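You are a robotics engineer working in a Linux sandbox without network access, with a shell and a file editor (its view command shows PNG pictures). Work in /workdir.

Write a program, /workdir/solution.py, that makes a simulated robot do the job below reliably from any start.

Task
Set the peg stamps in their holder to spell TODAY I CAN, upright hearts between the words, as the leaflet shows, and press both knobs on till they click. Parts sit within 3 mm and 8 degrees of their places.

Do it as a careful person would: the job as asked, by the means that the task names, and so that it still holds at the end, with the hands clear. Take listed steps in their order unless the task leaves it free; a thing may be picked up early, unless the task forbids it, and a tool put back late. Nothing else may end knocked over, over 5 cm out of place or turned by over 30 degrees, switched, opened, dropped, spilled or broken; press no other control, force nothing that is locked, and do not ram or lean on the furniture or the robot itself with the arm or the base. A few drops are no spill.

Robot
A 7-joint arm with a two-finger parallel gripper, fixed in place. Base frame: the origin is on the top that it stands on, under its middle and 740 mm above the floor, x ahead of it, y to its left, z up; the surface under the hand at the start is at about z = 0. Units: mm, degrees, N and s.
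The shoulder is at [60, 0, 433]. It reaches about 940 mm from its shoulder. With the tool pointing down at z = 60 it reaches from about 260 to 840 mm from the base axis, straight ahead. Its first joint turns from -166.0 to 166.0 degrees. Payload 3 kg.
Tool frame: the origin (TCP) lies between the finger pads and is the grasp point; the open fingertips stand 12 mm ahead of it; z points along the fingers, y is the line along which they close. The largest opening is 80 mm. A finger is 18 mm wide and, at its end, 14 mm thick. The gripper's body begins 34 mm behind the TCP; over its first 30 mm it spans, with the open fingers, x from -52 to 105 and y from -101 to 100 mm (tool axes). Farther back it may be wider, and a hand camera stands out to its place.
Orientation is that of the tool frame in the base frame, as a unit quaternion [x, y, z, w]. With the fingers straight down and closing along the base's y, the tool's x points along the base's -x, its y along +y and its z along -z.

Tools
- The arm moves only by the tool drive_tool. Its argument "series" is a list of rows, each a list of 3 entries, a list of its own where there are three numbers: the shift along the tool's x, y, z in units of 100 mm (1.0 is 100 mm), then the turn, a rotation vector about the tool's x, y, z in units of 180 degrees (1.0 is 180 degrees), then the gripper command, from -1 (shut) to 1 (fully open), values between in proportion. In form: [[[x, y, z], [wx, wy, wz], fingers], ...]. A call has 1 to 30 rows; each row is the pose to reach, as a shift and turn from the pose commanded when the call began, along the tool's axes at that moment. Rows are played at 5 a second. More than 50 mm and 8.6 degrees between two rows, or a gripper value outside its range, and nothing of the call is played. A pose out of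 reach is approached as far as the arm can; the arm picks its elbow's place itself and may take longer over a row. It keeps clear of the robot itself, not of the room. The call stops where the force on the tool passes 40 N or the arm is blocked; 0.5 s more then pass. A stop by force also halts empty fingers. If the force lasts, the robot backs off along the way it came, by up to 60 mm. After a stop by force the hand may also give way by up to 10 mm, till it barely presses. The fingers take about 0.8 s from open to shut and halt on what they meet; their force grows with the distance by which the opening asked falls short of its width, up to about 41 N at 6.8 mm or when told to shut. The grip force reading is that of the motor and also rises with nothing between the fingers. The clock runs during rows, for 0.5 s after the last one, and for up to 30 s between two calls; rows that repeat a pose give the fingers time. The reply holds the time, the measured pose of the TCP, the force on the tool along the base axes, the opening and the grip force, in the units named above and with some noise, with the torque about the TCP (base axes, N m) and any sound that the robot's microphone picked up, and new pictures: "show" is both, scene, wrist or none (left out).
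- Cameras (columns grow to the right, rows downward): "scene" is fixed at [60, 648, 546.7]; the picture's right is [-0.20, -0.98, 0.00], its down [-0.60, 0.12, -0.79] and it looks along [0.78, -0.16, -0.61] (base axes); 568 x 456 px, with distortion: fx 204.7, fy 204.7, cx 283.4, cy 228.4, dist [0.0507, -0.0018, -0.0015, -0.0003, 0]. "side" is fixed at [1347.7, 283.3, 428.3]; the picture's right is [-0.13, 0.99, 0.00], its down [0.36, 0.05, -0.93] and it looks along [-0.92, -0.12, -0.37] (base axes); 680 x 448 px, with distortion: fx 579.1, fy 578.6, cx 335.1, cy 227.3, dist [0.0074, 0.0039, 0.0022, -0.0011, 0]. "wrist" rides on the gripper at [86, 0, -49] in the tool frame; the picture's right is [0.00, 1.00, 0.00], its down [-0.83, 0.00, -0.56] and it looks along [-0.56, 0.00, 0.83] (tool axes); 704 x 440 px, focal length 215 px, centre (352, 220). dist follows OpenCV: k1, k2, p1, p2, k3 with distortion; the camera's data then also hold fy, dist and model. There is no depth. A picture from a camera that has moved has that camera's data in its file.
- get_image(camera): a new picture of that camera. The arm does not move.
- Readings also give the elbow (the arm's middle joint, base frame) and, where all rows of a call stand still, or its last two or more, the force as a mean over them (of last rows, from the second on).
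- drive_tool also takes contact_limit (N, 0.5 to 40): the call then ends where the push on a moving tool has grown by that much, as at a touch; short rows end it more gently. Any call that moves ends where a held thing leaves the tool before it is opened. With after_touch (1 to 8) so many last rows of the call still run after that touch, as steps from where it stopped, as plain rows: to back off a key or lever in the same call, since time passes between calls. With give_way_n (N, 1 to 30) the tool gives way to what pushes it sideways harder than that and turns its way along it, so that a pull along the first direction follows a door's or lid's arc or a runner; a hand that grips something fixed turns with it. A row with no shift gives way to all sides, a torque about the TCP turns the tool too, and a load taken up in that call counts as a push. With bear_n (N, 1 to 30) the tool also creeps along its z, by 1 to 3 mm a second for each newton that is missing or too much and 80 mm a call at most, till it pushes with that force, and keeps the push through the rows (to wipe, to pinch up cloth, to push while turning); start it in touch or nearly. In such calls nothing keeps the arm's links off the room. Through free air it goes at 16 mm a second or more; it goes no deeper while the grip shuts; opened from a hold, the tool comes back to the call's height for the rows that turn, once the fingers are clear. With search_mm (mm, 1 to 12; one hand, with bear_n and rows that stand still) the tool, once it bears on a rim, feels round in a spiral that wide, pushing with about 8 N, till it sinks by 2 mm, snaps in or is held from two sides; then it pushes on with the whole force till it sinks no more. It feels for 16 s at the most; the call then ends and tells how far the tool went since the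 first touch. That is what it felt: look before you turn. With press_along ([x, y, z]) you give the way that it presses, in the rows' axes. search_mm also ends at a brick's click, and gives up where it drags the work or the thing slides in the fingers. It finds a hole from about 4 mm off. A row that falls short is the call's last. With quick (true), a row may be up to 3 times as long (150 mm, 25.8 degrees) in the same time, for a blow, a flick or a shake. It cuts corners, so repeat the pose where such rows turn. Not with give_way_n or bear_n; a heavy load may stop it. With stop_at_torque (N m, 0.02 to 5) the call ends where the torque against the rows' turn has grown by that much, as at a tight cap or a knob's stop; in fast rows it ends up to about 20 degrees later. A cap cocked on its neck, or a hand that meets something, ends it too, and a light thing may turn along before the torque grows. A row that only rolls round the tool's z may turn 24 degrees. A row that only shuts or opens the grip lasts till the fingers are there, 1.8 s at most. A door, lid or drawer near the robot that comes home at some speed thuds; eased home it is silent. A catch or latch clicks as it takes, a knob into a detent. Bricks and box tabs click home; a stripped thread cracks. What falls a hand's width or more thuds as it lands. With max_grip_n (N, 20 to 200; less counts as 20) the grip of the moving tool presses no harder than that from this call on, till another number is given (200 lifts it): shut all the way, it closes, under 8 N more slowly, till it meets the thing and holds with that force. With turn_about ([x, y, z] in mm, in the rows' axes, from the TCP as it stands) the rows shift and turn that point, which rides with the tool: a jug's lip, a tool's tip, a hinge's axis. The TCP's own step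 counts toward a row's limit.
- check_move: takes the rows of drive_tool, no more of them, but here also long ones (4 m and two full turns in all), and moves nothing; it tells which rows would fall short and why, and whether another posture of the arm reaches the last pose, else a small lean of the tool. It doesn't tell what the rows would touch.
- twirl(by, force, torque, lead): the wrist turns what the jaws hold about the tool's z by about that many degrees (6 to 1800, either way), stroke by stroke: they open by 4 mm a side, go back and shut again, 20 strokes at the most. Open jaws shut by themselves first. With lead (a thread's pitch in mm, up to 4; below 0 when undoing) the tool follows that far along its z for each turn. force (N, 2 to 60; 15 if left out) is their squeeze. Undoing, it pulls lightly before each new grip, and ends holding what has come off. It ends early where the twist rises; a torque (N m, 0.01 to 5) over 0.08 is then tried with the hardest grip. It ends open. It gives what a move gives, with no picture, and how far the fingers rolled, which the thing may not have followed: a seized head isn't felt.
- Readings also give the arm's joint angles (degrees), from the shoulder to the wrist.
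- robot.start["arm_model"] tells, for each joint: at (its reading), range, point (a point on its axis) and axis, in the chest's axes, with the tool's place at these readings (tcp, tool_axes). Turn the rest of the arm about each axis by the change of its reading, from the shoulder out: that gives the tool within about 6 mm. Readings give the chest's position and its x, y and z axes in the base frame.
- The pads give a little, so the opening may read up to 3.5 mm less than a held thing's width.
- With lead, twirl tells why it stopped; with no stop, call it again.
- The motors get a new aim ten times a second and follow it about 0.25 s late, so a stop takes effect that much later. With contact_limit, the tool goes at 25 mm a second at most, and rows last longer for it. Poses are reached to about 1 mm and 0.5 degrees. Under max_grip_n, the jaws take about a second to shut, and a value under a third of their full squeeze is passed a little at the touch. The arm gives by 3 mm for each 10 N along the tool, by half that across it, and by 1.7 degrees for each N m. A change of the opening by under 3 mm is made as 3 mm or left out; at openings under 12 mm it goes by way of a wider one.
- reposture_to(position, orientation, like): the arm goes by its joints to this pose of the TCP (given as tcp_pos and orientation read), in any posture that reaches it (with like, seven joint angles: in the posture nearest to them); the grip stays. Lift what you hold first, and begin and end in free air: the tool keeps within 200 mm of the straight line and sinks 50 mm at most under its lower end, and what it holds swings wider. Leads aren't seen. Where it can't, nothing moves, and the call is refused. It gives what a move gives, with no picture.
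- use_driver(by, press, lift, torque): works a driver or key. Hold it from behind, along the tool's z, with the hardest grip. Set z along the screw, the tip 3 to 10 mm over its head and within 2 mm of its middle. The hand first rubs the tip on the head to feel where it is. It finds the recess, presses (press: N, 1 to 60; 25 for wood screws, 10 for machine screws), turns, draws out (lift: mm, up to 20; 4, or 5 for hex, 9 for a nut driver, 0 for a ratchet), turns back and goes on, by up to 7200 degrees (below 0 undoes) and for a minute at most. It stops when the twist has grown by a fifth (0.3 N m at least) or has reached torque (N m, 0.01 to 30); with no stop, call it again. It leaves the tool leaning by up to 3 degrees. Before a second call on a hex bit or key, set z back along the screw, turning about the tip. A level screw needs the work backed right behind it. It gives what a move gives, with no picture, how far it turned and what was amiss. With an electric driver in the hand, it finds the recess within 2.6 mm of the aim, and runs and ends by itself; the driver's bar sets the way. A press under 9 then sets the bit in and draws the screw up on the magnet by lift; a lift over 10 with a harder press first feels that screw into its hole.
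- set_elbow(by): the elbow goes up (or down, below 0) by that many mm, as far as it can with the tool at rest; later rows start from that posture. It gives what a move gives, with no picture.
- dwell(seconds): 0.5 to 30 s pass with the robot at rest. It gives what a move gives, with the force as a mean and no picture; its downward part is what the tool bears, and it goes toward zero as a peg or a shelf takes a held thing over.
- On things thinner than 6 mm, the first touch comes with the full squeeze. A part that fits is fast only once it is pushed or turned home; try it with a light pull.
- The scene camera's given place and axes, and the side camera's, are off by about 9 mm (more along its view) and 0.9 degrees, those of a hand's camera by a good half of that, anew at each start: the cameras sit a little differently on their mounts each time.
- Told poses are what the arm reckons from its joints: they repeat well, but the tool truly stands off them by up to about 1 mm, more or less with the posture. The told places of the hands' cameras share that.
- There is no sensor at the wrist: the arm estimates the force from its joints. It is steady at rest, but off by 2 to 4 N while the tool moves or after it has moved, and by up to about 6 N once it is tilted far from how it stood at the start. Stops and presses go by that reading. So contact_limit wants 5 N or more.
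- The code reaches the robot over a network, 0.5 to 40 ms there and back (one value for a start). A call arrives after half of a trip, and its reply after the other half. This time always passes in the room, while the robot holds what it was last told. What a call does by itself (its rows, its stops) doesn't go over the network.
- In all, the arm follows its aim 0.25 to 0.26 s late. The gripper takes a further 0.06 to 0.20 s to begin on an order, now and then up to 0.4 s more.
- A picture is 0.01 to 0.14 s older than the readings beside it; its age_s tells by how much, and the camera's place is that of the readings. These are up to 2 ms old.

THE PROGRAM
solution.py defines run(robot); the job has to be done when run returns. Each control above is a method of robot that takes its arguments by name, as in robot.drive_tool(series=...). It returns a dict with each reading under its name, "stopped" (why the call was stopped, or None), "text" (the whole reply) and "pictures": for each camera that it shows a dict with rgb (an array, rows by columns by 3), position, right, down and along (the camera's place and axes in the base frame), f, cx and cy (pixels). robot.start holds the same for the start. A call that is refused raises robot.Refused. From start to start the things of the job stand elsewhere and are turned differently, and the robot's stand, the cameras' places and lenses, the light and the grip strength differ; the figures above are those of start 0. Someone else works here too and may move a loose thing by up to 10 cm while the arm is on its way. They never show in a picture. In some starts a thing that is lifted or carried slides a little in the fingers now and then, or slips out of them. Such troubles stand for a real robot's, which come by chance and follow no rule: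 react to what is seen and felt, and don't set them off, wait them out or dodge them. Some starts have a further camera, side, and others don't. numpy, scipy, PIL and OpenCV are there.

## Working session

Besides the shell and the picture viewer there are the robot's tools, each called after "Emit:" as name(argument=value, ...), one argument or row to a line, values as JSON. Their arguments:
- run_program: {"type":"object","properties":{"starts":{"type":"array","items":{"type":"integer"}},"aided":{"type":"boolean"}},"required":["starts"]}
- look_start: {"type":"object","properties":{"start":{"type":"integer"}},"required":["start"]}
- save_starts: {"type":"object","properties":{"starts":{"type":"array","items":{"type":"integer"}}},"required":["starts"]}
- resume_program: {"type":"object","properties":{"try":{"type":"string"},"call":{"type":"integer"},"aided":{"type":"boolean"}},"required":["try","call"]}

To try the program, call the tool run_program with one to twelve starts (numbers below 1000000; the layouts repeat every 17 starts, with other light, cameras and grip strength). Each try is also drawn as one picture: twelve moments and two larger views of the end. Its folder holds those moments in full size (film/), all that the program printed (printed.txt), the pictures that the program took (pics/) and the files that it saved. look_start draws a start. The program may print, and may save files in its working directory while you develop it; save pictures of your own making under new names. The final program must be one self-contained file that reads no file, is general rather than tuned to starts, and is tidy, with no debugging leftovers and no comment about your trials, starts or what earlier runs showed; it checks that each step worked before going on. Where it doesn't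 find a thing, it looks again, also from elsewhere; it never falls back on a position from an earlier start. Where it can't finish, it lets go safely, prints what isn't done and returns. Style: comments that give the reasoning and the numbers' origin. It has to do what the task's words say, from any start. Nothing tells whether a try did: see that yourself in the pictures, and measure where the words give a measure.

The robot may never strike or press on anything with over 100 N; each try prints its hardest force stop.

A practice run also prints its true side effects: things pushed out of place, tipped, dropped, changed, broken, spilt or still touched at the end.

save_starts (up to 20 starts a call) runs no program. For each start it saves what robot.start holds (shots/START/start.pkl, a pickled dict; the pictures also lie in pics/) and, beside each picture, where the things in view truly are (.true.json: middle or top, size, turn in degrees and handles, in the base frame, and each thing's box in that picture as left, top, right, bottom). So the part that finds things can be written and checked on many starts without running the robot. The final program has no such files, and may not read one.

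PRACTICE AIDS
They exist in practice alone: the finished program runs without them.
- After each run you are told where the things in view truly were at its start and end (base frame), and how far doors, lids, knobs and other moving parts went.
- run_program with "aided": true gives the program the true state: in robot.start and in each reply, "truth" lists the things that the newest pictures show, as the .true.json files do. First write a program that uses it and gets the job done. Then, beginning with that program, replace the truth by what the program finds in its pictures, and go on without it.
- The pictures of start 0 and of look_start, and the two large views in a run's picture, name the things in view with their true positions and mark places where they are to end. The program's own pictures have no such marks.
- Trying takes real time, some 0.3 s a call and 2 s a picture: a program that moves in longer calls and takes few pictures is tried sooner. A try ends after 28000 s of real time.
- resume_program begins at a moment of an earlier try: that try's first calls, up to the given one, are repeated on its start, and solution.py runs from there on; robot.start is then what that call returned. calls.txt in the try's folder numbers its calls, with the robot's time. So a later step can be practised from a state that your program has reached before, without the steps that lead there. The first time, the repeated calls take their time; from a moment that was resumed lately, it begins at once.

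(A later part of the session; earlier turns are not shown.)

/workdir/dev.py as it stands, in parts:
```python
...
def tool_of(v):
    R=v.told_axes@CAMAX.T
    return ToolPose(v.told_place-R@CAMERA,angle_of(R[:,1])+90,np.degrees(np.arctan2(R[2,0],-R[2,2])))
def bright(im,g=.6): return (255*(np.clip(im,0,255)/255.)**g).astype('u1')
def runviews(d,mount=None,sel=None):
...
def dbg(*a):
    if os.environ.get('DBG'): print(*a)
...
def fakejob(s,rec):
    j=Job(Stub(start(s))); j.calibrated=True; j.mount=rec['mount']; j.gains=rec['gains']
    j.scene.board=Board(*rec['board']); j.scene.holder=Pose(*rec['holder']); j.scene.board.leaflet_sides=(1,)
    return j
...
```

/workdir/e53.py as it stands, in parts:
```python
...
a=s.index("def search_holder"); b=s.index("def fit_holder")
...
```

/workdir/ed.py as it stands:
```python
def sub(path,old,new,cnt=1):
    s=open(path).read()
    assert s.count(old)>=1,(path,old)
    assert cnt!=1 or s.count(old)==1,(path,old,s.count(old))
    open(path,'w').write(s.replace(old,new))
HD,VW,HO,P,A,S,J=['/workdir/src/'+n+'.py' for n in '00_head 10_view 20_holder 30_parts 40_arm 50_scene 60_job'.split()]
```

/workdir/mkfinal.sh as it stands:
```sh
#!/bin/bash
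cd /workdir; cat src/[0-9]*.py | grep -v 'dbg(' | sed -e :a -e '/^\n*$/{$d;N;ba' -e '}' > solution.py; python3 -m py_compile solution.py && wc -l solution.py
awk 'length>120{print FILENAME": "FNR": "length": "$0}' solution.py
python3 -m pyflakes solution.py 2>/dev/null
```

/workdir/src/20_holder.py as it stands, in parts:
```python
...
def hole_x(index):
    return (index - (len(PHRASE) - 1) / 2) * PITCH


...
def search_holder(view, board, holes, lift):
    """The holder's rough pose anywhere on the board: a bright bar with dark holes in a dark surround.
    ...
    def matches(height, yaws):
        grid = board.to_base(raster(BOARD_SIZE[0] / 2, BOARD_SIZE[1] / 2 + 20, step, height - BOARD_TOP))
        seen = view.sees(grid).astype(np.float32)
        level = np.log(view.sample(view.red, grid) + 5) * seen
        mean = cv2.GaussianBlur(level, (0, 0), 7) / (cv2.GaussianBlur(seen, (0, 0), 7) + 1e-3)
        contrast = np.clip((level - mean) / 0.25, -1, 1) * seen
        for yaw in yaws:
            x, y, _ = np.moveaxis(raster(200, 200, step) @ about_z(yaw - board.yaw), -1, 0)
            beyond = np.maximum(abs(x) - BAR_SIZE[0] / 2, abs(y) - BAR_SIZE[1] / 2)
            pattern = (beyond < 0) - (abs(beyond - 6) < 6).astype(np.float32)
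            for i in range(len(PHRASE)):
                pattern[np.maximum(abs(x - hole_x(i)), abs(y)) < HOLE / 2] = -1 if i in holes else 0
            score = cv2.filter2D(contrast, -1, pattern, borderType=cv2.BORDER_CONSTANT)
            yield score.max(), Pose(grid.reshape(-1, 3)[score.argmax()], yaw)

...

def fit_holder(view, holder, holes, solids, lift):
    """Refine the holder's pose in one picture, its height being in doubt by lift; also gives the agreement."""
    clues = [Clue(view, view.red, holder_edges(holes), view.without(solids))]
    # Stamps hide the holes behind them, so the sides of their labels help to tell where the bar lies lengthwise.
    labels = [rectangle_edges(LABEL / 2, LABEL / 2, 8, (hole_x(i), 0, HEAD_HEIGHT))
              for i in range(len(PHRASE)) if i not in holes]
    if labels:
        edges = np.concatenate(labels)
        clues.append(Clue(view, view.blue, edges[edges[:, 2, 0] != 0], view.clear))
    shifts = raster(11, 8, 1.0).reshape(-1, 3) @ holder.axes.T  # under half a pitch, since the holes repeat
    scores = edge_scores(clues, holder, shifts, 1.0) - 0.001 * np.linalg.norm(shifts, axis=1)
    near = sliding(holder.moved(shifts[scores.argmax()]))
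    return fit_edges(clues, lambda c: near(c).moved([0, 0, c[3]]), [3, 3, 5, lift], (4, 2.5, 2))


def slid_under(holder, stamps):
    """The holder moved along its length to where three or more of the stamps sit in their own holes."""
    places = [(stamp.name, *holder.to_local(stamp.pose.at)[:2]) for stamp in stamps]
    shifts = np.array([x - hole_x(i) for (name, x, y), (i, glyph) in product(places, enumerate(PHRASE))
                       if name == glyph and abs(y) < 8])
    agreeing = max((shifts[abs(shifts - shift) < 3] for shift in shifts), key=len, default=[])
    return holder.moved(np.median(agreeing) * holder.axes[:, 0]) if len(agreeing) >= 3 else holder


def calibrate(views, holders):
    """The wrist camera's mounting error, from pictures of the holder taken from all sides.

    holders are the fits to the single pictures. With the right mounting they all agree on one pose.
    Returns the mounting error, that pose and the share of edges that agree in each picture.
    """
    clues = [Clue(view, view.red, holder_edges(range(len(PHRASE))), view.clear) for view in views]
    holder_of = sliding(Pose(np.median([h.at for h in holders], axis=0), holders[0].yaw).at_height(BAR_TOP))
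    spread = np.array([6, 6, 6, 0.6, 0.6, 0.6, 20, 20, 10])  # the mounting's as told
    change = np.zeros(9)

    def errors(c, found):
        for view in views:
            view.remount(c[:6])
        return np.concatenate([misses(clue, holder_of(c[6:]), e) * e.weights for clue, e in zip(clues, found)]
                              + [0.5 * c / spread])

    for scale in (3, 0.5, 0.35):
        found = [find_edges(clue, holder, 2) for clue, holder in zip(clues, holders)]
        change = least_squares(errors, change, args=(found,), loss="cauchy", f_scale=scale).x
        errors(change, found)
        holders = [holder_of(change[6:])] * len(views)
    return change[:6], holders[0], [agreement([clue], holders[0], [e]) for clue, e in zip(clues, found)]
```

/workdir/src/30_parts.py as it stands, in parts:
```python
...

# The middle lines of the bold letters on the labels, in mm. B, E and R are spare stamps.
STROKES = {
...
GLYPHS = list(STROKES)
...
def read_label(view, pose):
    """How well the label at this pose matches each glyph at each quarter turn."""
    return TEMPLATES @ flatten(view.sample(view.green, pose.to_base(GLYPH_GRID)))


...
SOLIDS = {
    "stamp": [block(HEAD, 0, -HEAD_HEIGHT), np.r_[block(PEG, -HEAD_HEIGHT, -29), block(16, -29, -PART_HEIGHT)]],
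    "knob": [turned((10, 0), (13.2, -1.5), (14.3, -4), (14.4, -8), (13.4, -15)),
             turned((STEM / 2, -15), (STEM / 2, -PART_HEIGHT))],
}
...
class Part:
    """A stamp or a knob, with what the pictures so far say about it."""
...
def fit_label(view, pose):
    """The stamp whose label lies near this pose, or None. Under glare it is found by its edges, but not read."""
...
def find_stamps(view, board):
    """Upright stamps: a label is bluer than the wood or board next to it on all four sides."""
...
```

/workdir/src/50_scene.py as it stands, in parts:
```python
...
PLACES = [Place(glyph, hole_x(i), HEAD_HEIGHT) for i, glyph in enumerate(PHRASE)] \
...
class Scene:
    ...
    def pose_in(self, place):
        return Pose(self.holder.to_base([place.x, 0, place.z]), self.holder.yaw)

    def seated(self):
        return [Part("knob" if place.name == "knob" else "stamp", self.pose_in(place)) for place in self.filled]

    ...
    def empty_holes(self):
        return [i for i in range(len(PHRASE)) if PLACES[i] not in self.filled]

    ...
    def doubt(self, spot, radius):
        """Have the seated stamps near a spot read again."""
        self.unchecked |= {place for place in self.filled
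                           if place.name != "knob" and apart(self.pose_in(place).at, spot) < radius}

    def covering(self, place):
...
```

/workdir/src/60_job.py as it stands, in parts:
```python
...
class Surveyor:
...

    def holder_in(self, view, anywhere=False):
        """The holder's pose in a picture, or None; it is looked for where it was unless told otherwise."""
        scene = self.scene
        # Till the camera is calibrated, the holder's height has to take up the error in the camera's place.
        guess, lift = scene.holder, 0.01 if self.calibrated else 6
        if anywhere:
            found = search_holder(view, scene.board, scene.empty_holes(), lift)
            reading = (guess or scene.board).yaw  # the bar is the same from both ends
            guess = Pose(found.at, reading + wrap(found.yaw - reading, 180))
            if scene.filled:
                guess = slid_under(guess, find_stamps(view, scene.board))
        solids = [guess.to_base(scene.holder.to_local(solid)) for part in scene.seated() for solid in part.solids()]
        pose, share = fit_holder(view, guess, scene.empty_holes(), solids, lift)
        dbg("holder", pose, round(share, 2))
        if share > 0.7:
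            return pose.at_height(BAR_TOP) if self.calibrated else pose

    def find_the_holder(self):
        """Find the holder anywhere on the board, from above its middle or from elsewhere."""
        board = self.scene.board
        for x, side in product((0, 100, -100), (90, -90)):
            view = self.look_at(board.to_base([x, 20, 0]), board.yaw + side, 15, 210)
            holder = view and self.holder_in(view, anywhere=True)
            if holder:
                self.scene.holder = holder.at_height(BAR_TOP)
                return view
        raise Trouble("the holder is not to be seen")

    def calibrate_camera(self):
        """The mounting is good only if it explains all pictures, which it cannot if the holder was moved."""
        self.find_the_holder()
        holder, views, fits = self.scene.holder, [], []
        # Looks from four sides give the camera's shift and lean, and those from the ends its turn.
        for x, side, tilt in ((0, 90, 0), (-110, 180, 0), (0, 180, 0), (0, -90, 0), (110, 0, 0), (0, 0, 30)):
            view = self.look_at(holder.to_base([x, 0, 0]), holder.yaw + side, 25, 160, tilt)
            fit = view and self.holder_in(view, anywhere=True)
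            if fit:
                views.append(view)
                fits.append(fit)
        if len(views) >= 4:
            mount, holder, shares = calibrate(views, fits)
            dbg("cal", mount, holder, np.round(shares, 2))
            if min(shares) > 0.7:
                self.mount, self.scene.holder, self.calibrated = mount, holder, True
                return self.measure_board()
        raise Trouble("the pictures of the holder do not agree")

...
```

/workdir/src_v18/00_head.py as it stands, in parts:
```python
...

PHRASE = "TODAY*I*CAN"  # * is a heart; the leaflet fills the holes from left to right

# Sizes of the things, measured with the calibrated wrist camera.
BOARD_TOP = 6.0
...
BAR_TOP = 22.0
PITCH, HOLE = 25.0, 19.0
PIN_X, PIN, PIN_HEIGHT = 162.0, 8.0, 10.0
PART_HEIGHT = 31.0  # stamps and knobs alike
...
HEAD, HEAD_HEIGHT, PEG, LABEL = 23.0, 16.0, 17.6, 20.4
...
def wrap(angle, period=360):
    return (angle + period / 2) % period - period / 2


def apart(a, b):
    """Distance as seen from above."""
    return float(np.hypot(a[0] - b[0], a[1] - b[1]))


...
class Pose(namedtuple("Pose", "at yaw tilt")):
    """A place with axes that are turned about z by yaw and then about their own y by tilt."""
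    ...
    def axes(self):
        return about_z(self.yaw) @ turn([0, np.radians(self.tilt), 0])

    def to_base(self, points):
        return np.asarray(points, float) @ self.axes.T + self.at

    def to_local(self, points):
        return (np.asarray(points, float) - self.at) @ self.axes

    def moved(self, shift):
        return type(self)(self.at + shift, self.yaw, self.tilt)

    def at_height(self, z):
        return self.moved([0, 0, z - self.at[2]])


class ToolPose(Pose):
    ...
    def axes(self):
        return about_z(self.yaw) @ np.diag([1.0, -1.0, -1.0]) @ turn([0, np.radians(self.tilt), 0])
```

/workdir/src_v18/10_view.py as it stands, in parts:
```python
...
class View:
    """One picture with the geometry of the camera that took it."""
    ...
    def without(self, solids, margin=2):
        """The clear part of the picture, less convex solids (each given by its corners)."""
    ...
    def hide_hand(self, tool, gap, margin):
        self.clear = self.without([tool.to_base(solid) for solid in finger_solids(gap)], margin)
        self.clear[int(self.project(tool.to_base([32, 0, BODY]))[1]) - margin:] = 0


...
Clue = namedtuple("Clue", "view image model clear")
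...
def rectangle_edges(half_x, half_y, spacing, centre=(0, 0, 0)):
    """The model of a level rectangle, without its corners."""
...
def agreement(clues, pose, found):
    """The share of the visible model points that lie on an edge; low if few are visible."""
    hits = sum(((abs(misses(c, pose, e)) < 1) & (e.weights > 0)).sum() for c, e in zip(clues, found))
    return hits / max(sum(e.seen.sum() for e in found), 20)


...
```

```bash
cd /workdir; grep -v '^  mv\|^  straight\|^knob?\|^held\|true held' runs/022_start122/log.txt | cut -c1-330 | awk '/pick knob/{f=1} f' | head -90
```

```text
pick knob Pose(at=array([474.17, 204.39,  37.  ]), yaw=1.868077165467936, tilt=0.0) Grasp(turn=30, tilt=0, shift=0) True
  pic 69
  pic 70
  pic 71
holder Pose(at=array([425.85, 334.41,  22.  ]), yaw=45.8957477054759, tilt=0.0) 0.94
seat Place(name='knob', x=-162.0, z=31.0) short 1.6 [-0.93  0.02  1.6 ]
pick knob Pose(at=array([566.7 , 303.66,  37.  ]), yaw=1.1014158483665573, tilt=0.0) Grasp(turn=30, tilt=0, shift=0) True
  pic 72
  pic 73
  pic 74
holder Pose(at=array([426.23, 334.67,  22.  ]), yaw=45.825885518214655, tilt=0.0) 0.97
seat Place(name='knob', x=162.0, z=31.0) short 1.3 [-0.59  0.37  1.3 ]
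  pic 75
holder Pose(at=array([442.91, 352.42,  21.97]), yaw=45.961393850064056, tilt=0.0) 0.84
  pic 76
  pic 77
  pic 78
  pic 79
  pic 80
  pic 81
holder Pose(at=array([443.3, 352.8,  22. ]), yaw=45.82252066457305, tilt=0.0) 0.88
around [('T', [339.0, 245.0, 21.0], 47, 0)] 17
  pic 82
  pic 83
  pic 84
holder Pose(at=array([442.86, 352.74,  22.  ]), yaw=45.92431117337321, tilt=0.0) 0.91
around [('T', [338.0, 246.0, 22.0], 46, 0)] 17
  pic 85
  pic 86
  pic 87
holder Pose(at=array([443.22, 352.57,  22.  ]), yaw=45.93418569635501, tilt=0.0) 0.7
around [] 18
  pic 88
  pic 89
  pic 90
holder Pose(at=array([443.19, 352.31,  22.  ]), yaw=45.881649932279736, tilt=0.0) 0.81
around [] 18
  pic 91
  pic 92
  pic 93
holder Pose(at=array([442.84, 352.45,  22.  ]), yaw=45.91921738974238, tilt=0.0) 0.88
around [('T', [338.0, 245.0, 22.0], 46, 0)] 17
  pic 94
  pic 95
  pic 96
holder Pose(at=array([443.15, 352.9 ,  22.  ]), yaw=45.892479634452066, tilt=0.0) 0.77
around [] 17
  pic 97
  pic 98
  pic 99
  pic 100
  pic 101
  pic 102
  pic 103
  pic 104
stock [('E', [690.0, 427.0, 37.0], 53), ('R', [638.0, 574.0, 37.0], 46), ('B', [293.0, 18.0, 37.0], 46), ('T', [340.0, 247.0, 37.0], 46), ('knob', [311.0, 242.0, 37.0], -7), ('knob', [295.0, 222.0, 37.0], -2)] ['T', 'knob', 'knob']
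TROUBLE no O is on the map
  pic 105
holder Pose(at=array([428.07, 337.3 ,  22.  ]), yaw=45.92784354487301, tilt=0.0) 0.49
  pic 106
holder Pose(at=array([426.07, 334.98,  21.96]), yaw=45.85104702916608, tilt=0.0) 0.53
  pic 107
holder Pose(at=array([425.71, 334.58,  21.96]), yaw=45.96698886327915, tilt=0.0) 0.54
  pic 108
holder Pose(at=array([425.87, 334.64,  21.96]), yaw=45.82573379622497, tilt=0.0) 0.51
  pic 109
holder Pose(at=array([425.24, 334.79,  22.02]), yaw=45.95616020273162, tilt=0.0) 0.52
  pic 110
holder Pose(at=array([424.84, 334.03,  21.96]), yaw=45.85117799320135, tilt=0.0) 0.51
TROUBLE the holder is not to be seen
  pic 111
holder Pose(at=array([417.21, 325.89,  21.96]), yaw=45.975805407669256, tilt=0.0) 0.52
  pic 112
holder Pose(at=array([426.42, 334.89,  22.01]), yaw=45.804565014253846, tilt=0.0) 0.55
  pic 113
holder Pose(at=array([421.4 , 330.08,  21.96]), yaw=45.96110747246771, tilt=0.0) 0.52
  pic 114
holder Pose(at=array([426.58, 334.09,  21.96]), yaw=46.065840599085426, tilt=0.0) 0.51
  pic 115
holder Pose(at=array([425.22, 334.56,  21.96]), yaw=45.96812369091322, tilt=0.0) 0.52
  pic 116
holder Pose(at=array([425.8 , 334.67,  21.96]), yaw=45.82833193979428, tilt=0.0) 0.51
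TROUBLE the holder is not to be seen
  pic 117
holder Pose(at=array([436.16, 345.44,  22.04]), yaw=45.83591268870994, tilt=0.0) 0.48
  pic 118
holder Pose(at=array([426.47, 335.25,  21.96]), yaw=45.83948541099831, tilt=0.0) 0.54
  pic 119
holder Pose(at=array([425.63, 334.51,  21.97]), yaw=45.94391222582197, tilt=0.0) 0.53
  pic 120
```

```bash
cd /workdir; cat > t55.py <<'EOF'
from dev import *
d='022_start122'
vs=runviews(d,sel=[75,76,81]); v=vs[75]; j=fakejob(122,v.rec); j.scene.filled=set(PLACES)
f=search_holder(v,j.scene.board,[],0.01); print(f, j.scene.holder)
st=find_stamps(v,j.scene.board)
for p in st: print(p.name,j.scene.holder.to_local(p.pose.at),round(p.letter_yaw),round(p.sharpness,2))
for p in PLACES[:11]:
    s=fit_label(v,j.scene.pose_in(p)); print(p.name,s and (s.name,j.scene.holder.to_local(s.pose.at)))
cv2.imwrite('v/a.png',cv2.resize(bright(v.rgb,.8),None,fx=2,fy=2,interpolation=cv2.INTER_CUBIC)[...,::-1])
EOF
python3 t55.py
```

```text
Traceback (most recent call last):
  File "/workdir/t55.py", line 3, in <module>
    vs=runviews(d,sel=[75,76,81]); v=vs[75]; j=fakejob(122,v.rec); j.scene.filled=set(PLACES)
                                               ~~~~~~~^^^^^^^^^^^
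  File "/workdir/dev.py", line 49, in fakejob
    j=Job(Stub(start(s))); j.calibrated=True; j.mount=rec['mount']; j.gains=rec['gains']
               ~~~~~^^^
  File "/workdir/dev.py", line 8, in start
    def start(s): return pickle.load(open(f'/workdir/shots/{s}/start.pkl','rb'))
                                     ~~~~^^^^^^^^^^^^^^^^^^^^^^^^^^^^^^^^^^^^^^
FileNotFoundError: [Errno 2] No such file or directory: '/workdir/shots/122/start.pkl'
```

View /workdir/v/a.png

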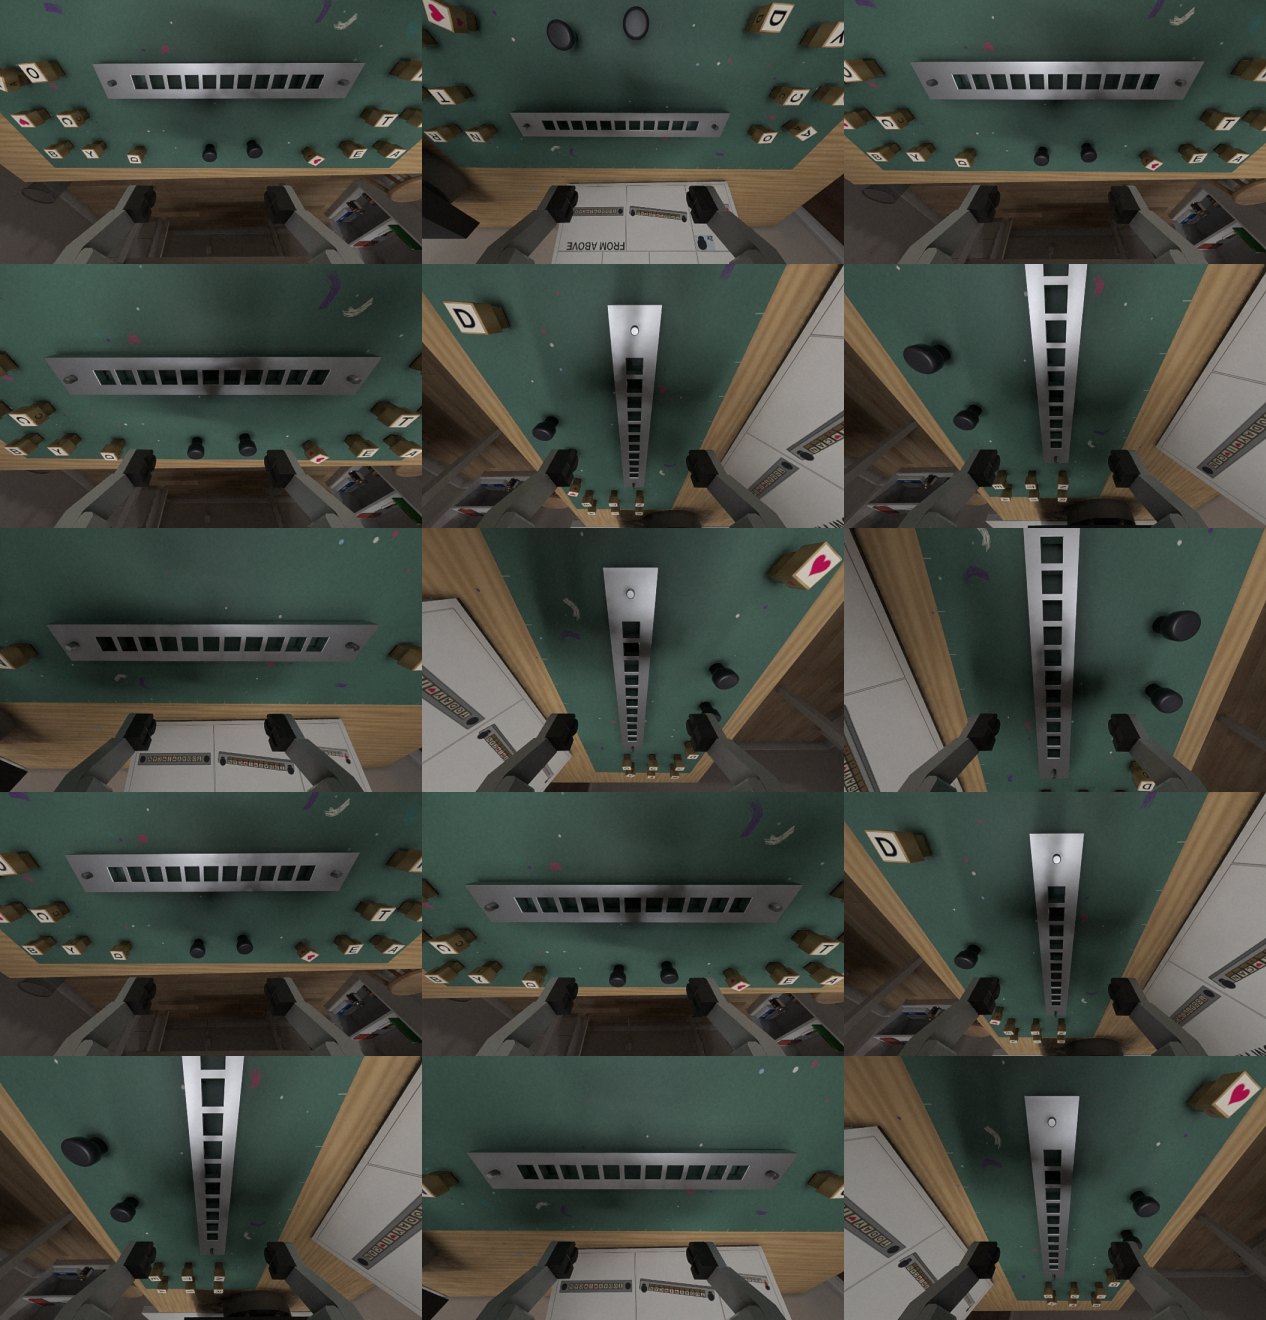

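```bash
cd /workdir; sed -i 's/fakejob(122/fakejob(105/' t55.py; python3 t55.py
```

```text
Pose(at=array([435.19, 343.62,  21.97]), yaw=46.64374542236328, tilt=0.0) Pose(at=array([426.23, 334.67,  22.  ]), yaw=45.825885518214655, tilt=0.0)
T ('T', array([-125.6 ,    0.54,   16.  ]))
O ('O', array([-99.56,   0.45,  16.  ]))
D ('D', array([-74.85,   0.51,  16.  ]))
A ('A', array([-50.2 ,   0.76,  16.  ]))
Y ('Y', array([-25.72,   0.7 ,  16.  ]))
* ('*', array([-1.29,  0.41, 16.  ]))
I ('I', array([25.5 ,  0.55, 16.  ]))
* ('*', array([50.41,  1.41, 16.  ]))
C ('C', array([74.58,  1.57, 16.  ]))
A ('A', array([100.09,   1.18,  16.  ]))
N ('N', array([124.84,   1.48,  16.  ]))
```

View /workdir/v/a.png

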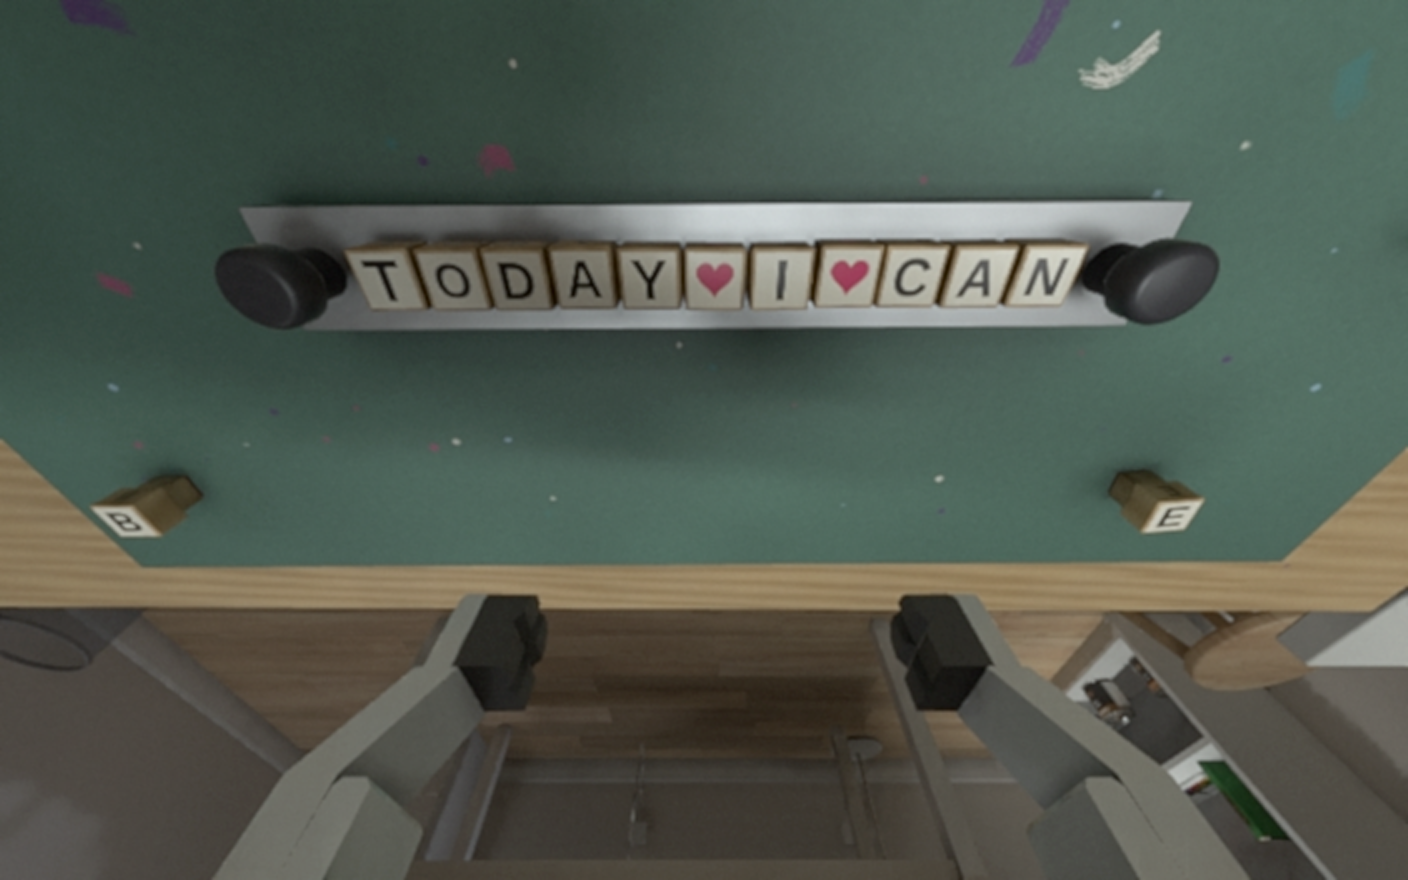

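```bash
cd /workdir; grep -n "slid_under" -r src; sed -n '/def holder_in/,/def find_the_holder/p' src/60_job.py; cat > e56.py <<'EOF'
from ed import *
s=open(HO).read()
a=s.index("def slid_under"); b=s.index("def calibrate")
s=s[:a]+s[b:]
open(HO,'w').write(s)
s=open(HO).read()
s=s.rstrip('\n')+'''


def legible_holes(view, holder):
    """The holes over which their own stamps can be read, with the holder at this pose."""
    labels = [Pose(holder.to_base([hole_x(i), 0, HEAD_HEIGHT]), holder.yaw) for i in range(len(PHRASE))]
    return [i for i, label in enumerate(labels) if read_label(view, label)[GLYPHS.index(PHRASE[i]), 0] > 0.65]


'''
open(HO,'w').write(s)
s=open(J).read()
a=s.index("    def holder_in"); b=s.index("    def find_the_holder")
s=s[:a]+'''    def holder_in(self, view, anywhere=False):
        """The holder's pose in a picture, or None; it is looked for where it was unless told otherwise."""
        scene = self.scene
        # Till the camera is calibrated, the holder's height has to take up the error in the camera's place.
        lift = 0.01 if self.calibrated else 6

        def fit(guess, holes):
            solids = [guess.to_base(scene.holder.to_local(s)) for part in scene.seated() for s in part.solids()]
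            return fit_holder(view, guess, holes, solids, lift)

        if anywhere:
            found = search_holder(view, scene.board, scene.empty_holes(), lift)
            reading = (scene.holder or scene.board).yaw  # the bar is the same from both ends
            found = fit(Pose(found.at, reading + wrap(found.yaw - reading, 180)), scene.empty_holes())[0]
            # The holes repeat and the bar's ends may be hidden, so it can be out by a whole number of holes.
            fits = []
            for guess in (found.moved(k * PITCH * found.axes[:, 0]) for k in range(-2, 3)):
                legible = legible_holes(view, guess)
                pose, share = fit(guess, [i for i in scene.empty_holes() if i not in legible])
                fits.append((share + 0.05 * len(legible), pose, share))
            _, pose, share = max(fits, key=lambda rated: rated[0])
        else:
            pose, share = fit(scene.holder, scene.empty_holes())
        dbg("holder", pose, round(share, 2))
        if share > 0.7:
            return pose.at_height(BAR_TOP) if self.calibrated else pose

'''+s[b:]
open(J,'w').write(s)
EOF
python3 e56.py; tail -20 src/20_holder.py; cat > t56.py <<'EOF'
from dev import *
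import time
# every take_stock first view / any high view of runs: anywhere search vs truth
res=[]
runs=sorted(glob.glob('runs/022_*')+glob.glob('runs/020_*'))[int(sys.argv[1])::2]
for d in runs:
    d=d[5:]; F=sorted(glob.glob(f'runs/{d}/v*.pkl'))
    for i,f in enumerate(F):
        r=pickle.load(open(f,'rb'))
        if r['holder'] is None or not r['mount'].any() or r['hold']: continue
        v=View(r['pic'],r['mount'],r['gains']); tool=tool_of(v)
        H=[t for t in r['truth'] if t['name']=='stamp holder']
        if not H or v.place[2]<170 or apart(v.place,H[0]['centre'])>130: continue
        v.hide_hand(tool,r['gap'],2)
        j=fakejob(105,r); h=Pose(H[0]['centre'],r['holder'][1]+wrap(H[0]['yaw']-r['holder'][1],180))
        for p in PLACES:
            if any(t['name']!='stamp holder' and 'board' not in t['name'] and apart(t['centre'],h.to_base([p.x,0,0]))<4 for t in r['truth']): j.scene.filled.add(p)
        t0=time.process_time(); f1=j.holder_in(v,True); t1=time.process_time()-t0
        n=len(j.scene.filled); j.scene.filled={p for p in j.scene.filled if p.name=='knob'}; f2=j.holder_in(v,True)
        e=[f and round(apart(f.at,h.at),1) for f in (f1,f2)]
        print(d,i,n,e,round(t1,1),'BAD' if any(x is None or x>2.5 for x in e) else '',flush=True)
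EOF
(OMP_NUM_THREADS=1 python3 t56.py 0 > a1.txt &  OMP_NUM_THREADS=1 python3 t56.py 1 > a2.txt; wait); cat a1.txt a2.txt | wc -l; cat a1.txt a2.txt | grep BAD; head -5 a1.txt
```

```text
src/20_holder.py:143:def slid_under(holder, stamps):
src/60_job.py:144:                guess = slid_under(guess, find_stamps(view, scene.board))
    def holder_in(self, view, anywhere=False):
        """The holder's pose in a picture, or None; it is looked for where it was unless told otherwise."""
        scene = self.scene
        # Till the camera is calibrated, the holder's height has to take up the error in the camera's place.
        guess, lift = scene.holder, 0.01 if self.calibrated else 6
        if anywhere:
            found = search_holder(view, scene.board, scene.empty_holes(), lift)
            reading = (guess or scene.board).yaw  # the bar is the same from both ends
            guess = Pose(found.at, reading + wrap(found.yaw - reading, 180))
            if scene.filled:
                guess = slid_under(guess, find_stamps(view, scene.board))
        solids = [guess.to_base(scene.holder.to_local(solid)) for part in scene.seated() for solid in part.solids()]
        pose, share = fit_holder(view, guess, scene.empty_holes(), solids, lift)
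        dbg("holder", pose, round(share, 2))
        if share > 0.7:
            return pose.at_height(BAR_TOP) if self.calibrated else pose

    def find_the_holder(self):
    def errors(c, found):
        for view in views:
            view.remount(c[:6])
        return np.concatenate([misses(clue, holder_of(c[6:]), e) * e.weights for clue, e in zip(clues, found)]
                              + [0.5 * c / spread])

    for scale in (3, 0.5, 0.35):
        found = [find_edges(clue, holder, 2) for clue, holder in zip(clues, holders)]
        change = least_squares(errors, change, args=(found,), loss="cauchy", f_scale=scale).x
        errors(change, found)
        holders = [holder_of(change[6:])] * len(views)
    return change[:6], holders[0], [agreement([clue], holders[0], [e]) for clue, e in zip(clues, found)]


def legible_holes(view, holder):
    """The holes over which their own stamps can be read, with the holder at this pose."""
    labels = [Pose(holder.to_base([hole_x(i), 0, HEAD_HEIGHT]), holder.yaw) for i in range(len(PHRASE))]
    return [i for i, label in enumerate(labels) if read_label(view, label)[GLYPHS.index(PHRASE[i]), 0] > 0.65]


84
020_start103 65 13 [0.5, None] 1.2 BAD
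020_start108 76 13 [1.7, None] 1.3 BAD
020_start110 76 13 [0.3, None] 1.4 BAD
022_start112 81 13 [1.1, None] 1.3 BAD
022_start114 69 13 [0.3, None] 1.3 BAD
022_start116 67 13 [1.1, None] 1.2 BAD
022_start118 75 13 [0.2, None] 1.2 BAD
022_start120 64 13 [0.3, None] 1.2 BAD
022_start122 75 13 [0.7, None] 1.2 BAD
022_start122 85 13 [0.5, None] 1.2 BAD
022_start122 86 13 [0.8, None] 1.2 BAD
022_start122 87 13 [0.8, None] 1.2 BAD
022_start122 88 13 [0.7, None] 1.2 BAD
022_start122 90 13 [0.7, None] 1.2 BAD
022_start122 91 13 [0.4, None] 1.2 BAD
022_start122 92 13 [0.5, None] 1.2 BAD
022_start122 93 13 [0.3, None] 1.2 BAD
022_start122 95 13 [None, None] 1.2 BAD
022_start122 102 13 [0.8, None] 1.2 BAD
022_start122 103 13 [0.3, None] 1.2 BAD
022_start122 105 13 [0.5, None] 1.2 BAD
022_start122 108 13 [0.4, None] 1.2 BAD
022_start122 109 13 [0.5, None] 1.2 BAD
022_start122 111 13 [0.5, None] 1.2 BAD
022_start122 112 13 [0.6, None] 1.2 BAD
022_start122 115 13 [0.5, None] 1.2 BAD
022_start122 117 13 [0.4, None] 1.3 BAD
022_start122 118 13 [0.4, None] 1.3 BAD
022_start122 121 13 [0.4, None] 1.3 BAD
022_start122 123 13 [0.7, None] 1.2 BAD
022_start122 124 13 [0.7, None] 1.2 BAD
022_start122 127 13 [0.5, None] 1.2 BAD
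022_start122 128 13 [0.5, None] 1.2 BAD
022_start122 129 13 [0.3, None] 1.2 BAD
022_start122 130 13 [0.6, None] 1.2 BAD
022_start122 133 13 [0.4, None] 1.3 BAD
022_start122 135 13 [0.7, None] 1.3 BAD
022_start122 136 13 [0.6, None] 1.3 BAD
022_start122 139 13 [1.0, None] 1.2 BAD
020_start107 76 13 [0.9, None] 1.7 BAD
020_start109 93 13 [1.2, None] 1.4 BAD
020_start111 74 13 [0.3, None] 1.7 BAD
022_start113 71 13 [0.5, None] 1.6 BAD
022_start115 82 13 [1.6, None] 1.3 BAD
022_start117 79 13 [1.1, None] 1.3 BAD
022_start119 73 13 [1.2, None] 1.2 BAD
022_start121 71 13 [1.0, None] 1.3 BAD
022_start123 77 13 [1.2, None] 1.2 BAD
020_start103 10 0 [0.6, 0.6] 1.4 
020_start103 65 13 [0.5, None] 1.2 BAD
020_start108 10 0 [1.5, 1.5] 1.3 
020_start108 76 13 [1.7, None] 1.3 BAD
020_start110 10 0 [0.8, 0.8] 1.3 
```

```bash
cd /workdir; grep -n "hole_x\|empty_holes\|PLACES\|Place(\|holder_edges\|name == \"knob\"\|name != \"knob\"" src/*.py | cut -c1-170; sed -n '/^def hole_x/,/^def search_holder/p' src/20_holder.py; head -12 src/50_scene.py
```

```text
src/20_holder.py:88:def hole_x(index):
src/20_holder.py:92:def holder_edges(holes):
src/20_holder.py:95:    rims = [rectangle_edges(HOLE / 2, HOLE / 2, 4, (hole_x(i), 0, z)) * [[1], [1], [-1]] for i in holes]
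src/20_holder.py:117:                pattern[np.maximum(abs(x - hole_x(i)), abs(y)) < HOLE / 2] = -1 if i in holes else 0
src/20_holder.py:130:    clues = [Clue(view, view.red, holder_edges(holes), view.without(solids))]
src/20_holder.py:132:    labels = [rectangle_edges(LABEL / 2, LABEL / 2, 8, (hole_x(i), 0, HEAD_HEIGHT))
src/20_holder.py:149:    clues = [Clue(view, view.red, holder_edges(range(len(PHRASE))), view.clear) for view in views]
src/20_holder.py:170:    labels = [Pose(holder.to_base([hole_x(i), 0, HEAD_HEIGHT]), holder.yaw) for i in range(len(PHRASE))]
src/50_scene.py:5:PLACES = [Place(glyph, hole_x(i), HEAD_HEIGHT) for i, glyph in enumerate(PHRASE)] \
src/50_scene.py:6:    + [Place("knob", side * PIN_X, PART_HEIGHT) for side in (-1, 1)]
src/50_scene.py:41:        return [Part("knob" if place.name == "knob" else "stamp", self.pose_in(place)) for place in self.filled]
src/50_scene.py:44:        return [place for place in PLACES if place not in self.filled]
src/50_scene.py:46:    def empty_holes(self):
src/50_scene.py:47:        return [i for i in range(len(PHRASE)) if PLACES[i] not in self.filled]
src/50_scene.py:69:                           if place.name != "knob" and apart(self.pose_in(place).at, spot) < radius}
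src/50_scene.py:78:        for place in self.unchecked | {PLACES[i] for i in self.empty_holes()}:
src/60_job.py:145:            found = search_holder(view, scene.board, scene.empty_holes(), lift)
src/60_job.py:147:            found = fit(Pose(found.at, reading + wrap(found.yaw - reading, 180)), scene.empty_holes())[0]
src/60_job.py:152:                pose, share = fit(guess, [i for i in scene.empty_holes() if i not in legible])
src/60_job.py:156:            pose, share = fit(scene.holder, scene.empty_holes())
src/60_job.py:235:        dbg("stock", [(p.name, p.pose.at.round().tolist(), round(p.letter_yaw)) for p in scene.loose], [p.name for p in PLACES if p in scene.filled])
src/60_job.py:540:        depth = PIN_HEIGHT if place.name == "knob" else PART_HEIGHT - HEAD_HEIGHT
src/60_job.py:552:        if place.name == "knob":
src/60_job.py:555:        if place.name != "knob":
src/60_job.py:581:        for wanted in (name, "knob" if name == "knob" else "stamp"):
src/60_job.py:656:                for place in sorted(PLACES, key=lambda place: (place.name == "knob", self.begun.count(place))):
def hole_x(index):
    return (index - (len(PHRASE) - 1) / 2) * PITCH


def holder_edges(holes):
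    """The outline of the bar's top and of the given holes, in the holder's frame (origin on its top)."""
    z = -0.5  # the edges are broken, so they show a little below the top
    rims = [rectangle_edges(HOLE / 2, HOLE / 2, 4, (hole_x(i), 0, z)) * [[1], [1], [-1]] for i in holes]
    return np.concatenate([rectangle_edges(BAR_SIZE[0] / 2, BAR_SIZE[1] / 2, 5, (0, 0, z))] + rims)


def search_holder(view, board, holes, lift):
# ---------------------------------------------------------------- what stands where

# The places in the leaflet's order: what belongs there, and where its top is in the holder's frame.
Place = namedtuple("Place", "name x z")
PLACES = [Place(glyph, hole_x(i), HEAD_HEIGHT) for i, glyph in enumerate(PHRASE)] \
    + [Place("knob", side * PIN_X, PART_HEIGHT) for side in (-1, 1)]
SPARES = ("B", "E", "R")


def hand_points(gap):
    """Points on the hand's lower surfaces in tool axes, no more than 10 mm apart."""
    inner, outer = gap / 2, gap / 2 + FINGER_THICKNESS
```

```bash
cd /workdir; cp -r src src_v19; cat > e57.py <<'EOF'
from ed import *
sub(S,'''# The places in the leaflet's order: what belongs there, and where its top is in the holder's frame.
Place = namedtuple("Place", "name x z")
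PLACES = [Place(glyph, hole_x(i), HEAD_HEIGHT) for i, glyph in enumerate(PHRASE)] \\
    + [Place("knob", side * PIN_X, PART_HEIGHT) for side in (-1, 1)]
SPARES = ("B", "E", "R")


''','')
sub(HD,'''PHRASE = "TODAY*I*CAN"  # * is a heart; the leaflet fills the holes from left to right
''','''PHRASE = "TODAY*I*CAN"  # * is a heart; the leaflet fills the holes from left to right
SPARES = ("B", "E", "R")  # the kit's other stamps, which stay where they are
''')
sub(P,"# The middle lines of the bold letters on the labels, in mm. B, E and R are spare stamps.","# The middle lines of the bold letters on the labels, in mm.")
sub(HO,'''def hole_x(index):
    return (index - (len(PHRASE) - 1) / 2) * PITCH


def holder_edges(holes):
    """The outline of the bar's top and of the given holes, in the holder's frame (origin on its top)."""
    z = -0.5  # the edges are broken, so they show a little below the top
    rims = [rectangle_edges(HOLE / 2, HOLE / 2, 4, (hole_x(i), 0, z)) * [[1], [1], [-1]] for i in holes]
''','''class Place(namedtuple("Place", "name kind x z")):
    """What belongs in a place, and where its top is in the holder's frame (origin on the middle of the bar's top)."""

    def pose_on(self, holder):
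        return Pose(holder.to_base([self.x, 0, self.z]), holder.yaw)


HOLES = [Place(glyph, "stamp", (i - (len(PHRASE) - 1) / 2) * PITCH, HEAD_HEIGHT) for i, glyph in enumerate(PHRASE)]
PLACES = HOLES + [Place("knob", "knob", side * PIN_X, PART_HEIGHT) for side in (-1, 1)]


def holder_edges(filled=()):
    """The outline of the bar's top and of its empty holes, in the holder's frame."""
    z = -0.5  # the edges are broken, so they show a little below the top
    rims = [rectangle_edges(HOLE / 2, HOLE / 2, 4, (hole.x, 0, z)) * [[1], [1], [-1]]
            for hole in HOLES if hole not in filled]
''')
sub(HO,"def search_holder(view, board, holes, lift):","def search_holder(view, board, filled, lift):")
sub(HO,'''            for i in range(len(PHRASE)):
                pattern[np.maximum(abs(x - hole_x(i)), abs(y)) < HOLE / 2] = -1 if i in holes else 0
''','''            for hole in HOLES:
                pattern[np.maximum(abs(x - hole.x), abs(y)) < HOLE / 2] = 0 if hole in filled else -1
''')
sub(HO,"def fit_holder(view, holder, holes, solids, lift):","def fit_holder(view, holder, filled, lift):")
sub(HO,'''    clues = [Clue(view, view.red, holder_edges(holes), view.without(solids))]
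''','''    solids = [place.pose_on(holder).to_base(solid) for place in filled for solid in SOLIDS[place.kind]]
    clues = [Clue(view, view.red, holder_edges(filled), view.without(solids))]
''')
sub(HO,'''    labels = [rectangle_edges(LABEL / 2, LABEL / 2, 8, (hole_x(i), 0, HEAD_HEIGHT))
              for i in range(len(PHRASE)) if i not in holes]
''','''    labels = [rectangle_edges(LABEL / 2, LABEL / 2, 8, (hole.x, 0, hole.z)) for hole in HOLES if hole in filled]
''')
sub(HO,"holder_edges(range(len(PHRASE)))","holder_edges()")
s=open(HO).read()
a=s.index("def legible_holes"); s=s[:a]
s=s.replace("def calibrate(",'''def locate_holder(view, board, filled, reading, lift):
    """The holder's pose anywhere on the board, with x toward about the heading reading; and the agreement."""
    rough = search_holder(view, board, filled, lift)
    found, _ = fit_holder(view, Pose(rough.at, reading + wrap(rough.yaw - reading, 180)), filled, lift)
    # The holes repeat and the bar's ends may be hidden, so that can be out by a whole number of holes.
    rated = []
    for guess in (found.moved(count * PITCH * found.axes[:, 0]) for count in range(-2, 3)):
        legible = {hole for hole in HOLES if read_label(view, hole.pose_on(guess))[GLYPHS.index(hole.name), 0] > 0.65}
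        pose, share = fit_holder(view, guess, filled | legible, lift)
        rated.append((share + 0.05 * len(legible), pose, share))
    return max(rated, key=lambda fit: fit[0])[1:]


def calibrate(''')
open(HO,'w').write(s)
sub(S,"        return Pose(self.holder.to_base([place.x, 0, place.z]), self.holder.yaw)","        return place.pose_on(self.holder)")
sub(S,'''Part("knob" if place.name == "knob" else "stamp", self.pose_in(place))''',"Part(place.kind, self.pose_in(place))")
sub(S,'''    def empty_holes(self):
        return [i for i in range(len(PHRASE)) if PLACES[i] not in self.filled]

''','')
sub(S,'''        self.unchecked |= {place for place in self.filled
                           if place.name != "knob" and apart(self.pose_in(place).at, spot) < radius}
''','''        self.unchecked |= {hole for hole in HOLES if hole in self.filled and apart(self.pose_in(hole).at, spot) < radius}
''')
sub(S,"self.unchecked | {PLACES[i] for i in self.empty_holes()}","self.unchecked | (set(HOLES) - self.filled)")
s=open(J).read()
a=s.index("    def holder_in"); b=s.index("    def find_the_holder")
s=s[:a]+'''    def holder_in(self, view, anywhere=False):
        """The holder's pose in a picture, or None; it is looked for where it was unless told otherwise."""
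        scene = self.scene
        # Till the camera is calibrated, the holder's height has to take up the error in the camera's place.
        lift = 0.01 if self.calibrated else 6
        if anywhere:  # the bar is the same from both ends, so the board tells which way it reads
            pose, share = locate_holder(view, scene.board, scene.filled, (scene.holder or scene.board).yaw, lift)
        else:
            pose, share = fit_holder(view, scene.holder, scene.filled, lift)
        dbg("holder", pose, round(share, 2))
        if share > 0.7:
            return pose.at_height(BAR_TOP) if self.calibrated else pose

'''+s[b:]
s=s.replace('place.name == "knob"','place.kind == "knob"').replace('place.name != "knob"','place.kind == "stamp"')
open(J,'w').write(s)
EOF
python3 e57.py; ./mkfinal.sh; (OMP_NUM_THREADS=1 python3 t56.py 0 > a1.txt &  OMP_NUM_THREADS=1 python3 t56.py 1 > a2.txt; wait); cat a1.txt a2.txt | wc -l; cat a1.txt a2.txt | grep BAD; head -5 a1.txt
```

```text
1848 solution.py
solution.py: 1057: 121:         self.unchecked |= {hole for hole in HOLES if hole in self.filled and apart(self.pose_in(hole).at, spot) < radius}
84
020_start103 65 13 [0.5, None] 1.3 BAD
020_start108 76 13 [1.7, None] 1.2 BAD
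020_start110 76 13 [0.3, None] 1.3 BAD
022_start112 81 13 [1.1, None] 1.3 BAD
022_start114 69 13 [0.3, None] 1.3 BAD
022_start116 67 13 [1.1, None] 1.3 BAD
022_start118 75 13 [0.2, None] 1.2 BAD
022_start120 64 13 [0.3, None] 1.5 BAD
022_start122 75 13 [0.7, None] 1.3 BAD
022_start122 85 13 [0.5, None] 1.3 BAD
022_start122 86 13 [0.8, None] 1.4 BAD
022_start122 87 13 [0.8, None] 1.4 BAD
022_start122 88 13 [0.7, None] 1.4 BAD
022_start122 90 13 [0.7, None] 1.3 BAD
022_start122 91 13 [0.4, None] 1.4 BAD
022_start122 92 13 [0.5, None] 1.3 BAD
022_start122 93 13 [0.3, None] 1.3 BAD
022_start122 95 13 [None, None] 1.3 BAD
022_start122 102 13 [0.8, None] 1.3 BAD
022_start122 103 13 [0.3, None] 1.5 BAD
022_start122 105 13 [0.5, None] 1.3 BAD
022_start122 108 13 [0.4, None] 1.3 BAD
022_start122 109 13 [0.5, None] 1.3 BAD
022_start122 111 13 [0.5, None] 1.2 BAD
022_start122 112 13 [0.6, None] 1.4 BAD
022_start122 115 13 [0.5, None] 1.2 BAD
022_start122 117 13 [0.4, None] 1.2 BAD
022_start122 118 13 [0.4, None] 1.2 BAD
022_start122 121 13 [0.4, None] 1.2 BAD
022_start122 123 13 [0.7, None] 1.1 BAD
022_start122 124 13 [0.7, None] 1.2 BAD
022_start122 127 13 [0.5, None] 1.2 BAD
022_start122 129 13 [0.3, None] 1.2 BAD
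022_start122 130 13 [0.6, None] 1.2 BAD
022_start122 133 13 [0.4, None] 1.2 BAD
022_start122 135 13 [0.7, None] 1.2 BAD
022_start122 136 13 [0.6, None] 1.2 BAD
022_start122 139 13 [1.0, None] 1.2 BAD
020_start107 76 13 [0.9, None] 1.4 BAD
020_start109 93 13 [1.2, None] 1.2 BAD
020_start111 74 13 [0.3, None] 1.3 BAD
022_start113 71 13 [0.5, None] 1.7 BAD
022_start115 82 13 [1.6, None] 1.4 BAD
022_start117 79 13 [1.1, None] 1.4 BAD
022_start119 73 13 [1.2, None] 1.9 BAD
022_start121 71 13 [1.0, None] 1.3 BAD
022_start123 77 13 [1.2, None] 1.3 BAD
020_start103 10 0 [0.6, 0.6] 1.5 
020_start103 65 13 [0.5, None] 1.3 BAD
020_start108 10 0 [1.5, 1.5] 1.3 
020_start108 76 13 [1.7, None] 1.2 BAD
020_start110 10 0 [0.8, 0.8] 1.2 
```

```bash
cd /workdir; python3 - <<'EOF'
from ed import *
sub(S,'''        self.unchecked |= {hole for hole in HOLES if hole in self.filled and apart(self.pose_in(hole).at, spot) < radius}
''','''        self.unchecked |= self.filled & {hole for hole in HOLES if apart(self.pose_in(hole).at, spot) < radius}
''')
EOF
cat runs/02[02]_*/log.txt | grep -c "^seat Place"; for d in runs/02[02]_*; do echo $d; grep -B2 -A1 "^searched" $d/log.txt | grep "^seat P\|^searched" | sed 's/Place(name=//; s/, z=16.0)//' | paste - - | cut -c1-150; done
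```

```text
234
runs/020_start103
seat 'C', x=75.0 short 13.5 [-0.37  0.18 13.5 ]	searched 0.4 [-1.17 -2.42  0.4 ]
seat 'A', x=100.0 short 14.7 [ 0.35  1.42 14.7 ]	searched -0.2 [ 0.75  0.32 -0.2 ]
runs/020_start107
seat 'A', x=-50.0 short 14.4 [ 0.27 -0.26 14.4 ]	searched 0.0 [-2.13 -0.76  0.  ]
seat 'knob', x=-162.0, z=31.0) short 8.1 [-0.33  0.36  8.12]	searched 1.4 [-0.93 -1.44  1.42]
runs/020_start108
seat 'D', x=-75.0 short 14.0 [-0.04 -0.18 14.  ]	searched -0.4 [-2.94  0.02 -0.4 ]
seat '*', x=50.0 short 12.5 [-0.55  0.55 12.5 ]	searched -0.4 [-1.75  2.45 -0.4 ]
runs/020_start109
seat 'O', x=-100.0 short 14.0 [-0.14  0.08 14.05]	searched -0.4 [-1.34 -0.02 -0.35]
seat 'A', x=-50.0 short 12.6 [-1.1   0.31 12.63]	searched -1.3 [-1.3   4.61 -1.27]
runs/020_start110
runs/020_start111
seat 'I', x=25.0 short 13.7 [-0.67 -0.62 13.71]	searched -1.2 [ 0.83 -0.62 -1.19]
runs/022_start112
seat 'knob', x=-162.0, z=31.0) short 10.7 [-0.03 -0.81 10.65]	searched 0.2 [-0.03 -0.31  0.15]
runs/022_start113
seat 'C', x=75.0 short 14.3 [-0.52  0.46 14.3 ]	searched 0.3 [-3.02 -1.24  0.3 ]
seat 'knob', x=162.0, z=31.0) short 5.6 [ 0.39 -0.19  5.6 ]	searched 0.0 [ 0.09 -0.09  0.  ]
runs/022_start114
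runs/022_start115
runs/022_start116
seat 'C', x=75.0 short 13.8 [-0.43  0.49 13.8 ]	searched 0.0 [-1.33 -0.41  0.  ]
seat 'knob', x=-162.0, z=31.0) short 8.9 [0.94 0.6  8.9 ]	searched 1.9 [-1.96 -0.3   1.9 ]
runs/022_start117
seat 'knob', x=162.0, z=31.0) short 10.0 [-0.01  2.05 10.  ]	searched 1.6 [ 0.19 -0.75  1.6 ]
runs/022_start118
runs/022_start119
seat '*', x=50.0 short 13.4 [-0.57  0.12 13.4 ]	searched -0.4 [-5.37  0.82 -0.4 ]
seat 'A', x=100.0 short 13.2 [-0.3   0.28 13.2 ]	searched 0.0 [-2.4   2.88  0.  ]
runs/022_start120
seat 'knob', x=-162.0, z=31.0) short 5.4 [0.41 0.5  5.4 ]	searched 1.6 [-0.59 -1.6   1.6 ]
runs/022_start121
seat 'A', x=-50.0 short 13.8 [-0.49 -0.16 13.83]	searched -1.3 [ 2.21 -0.66 -1.27]
seat 'I', x=25.0 short 13.4 [ 0.61  0.05 13.4 ]	searched -0.1 [-2.89 -2.35 -0.1 ]
seat 'knob', x=162.0, z=31.0) short 9.8 [-0.35 -0.64  9.8 ]	searched 1.2 [0.25 0.86 1.2 ]
runs/022_start122
seat 'C', x=75.0 short 13.2 [ 0.22 -0.07 13.2 ]	searched -0.1 [-0.98 -0.57 -0.1 ]
runs/022_start123
seat 'knob', x=-162.0, z=31.0) short 8.7 [0.26 0.27 8.72]	searched 0.3 [ 0.76 -0.03  0.32]
```

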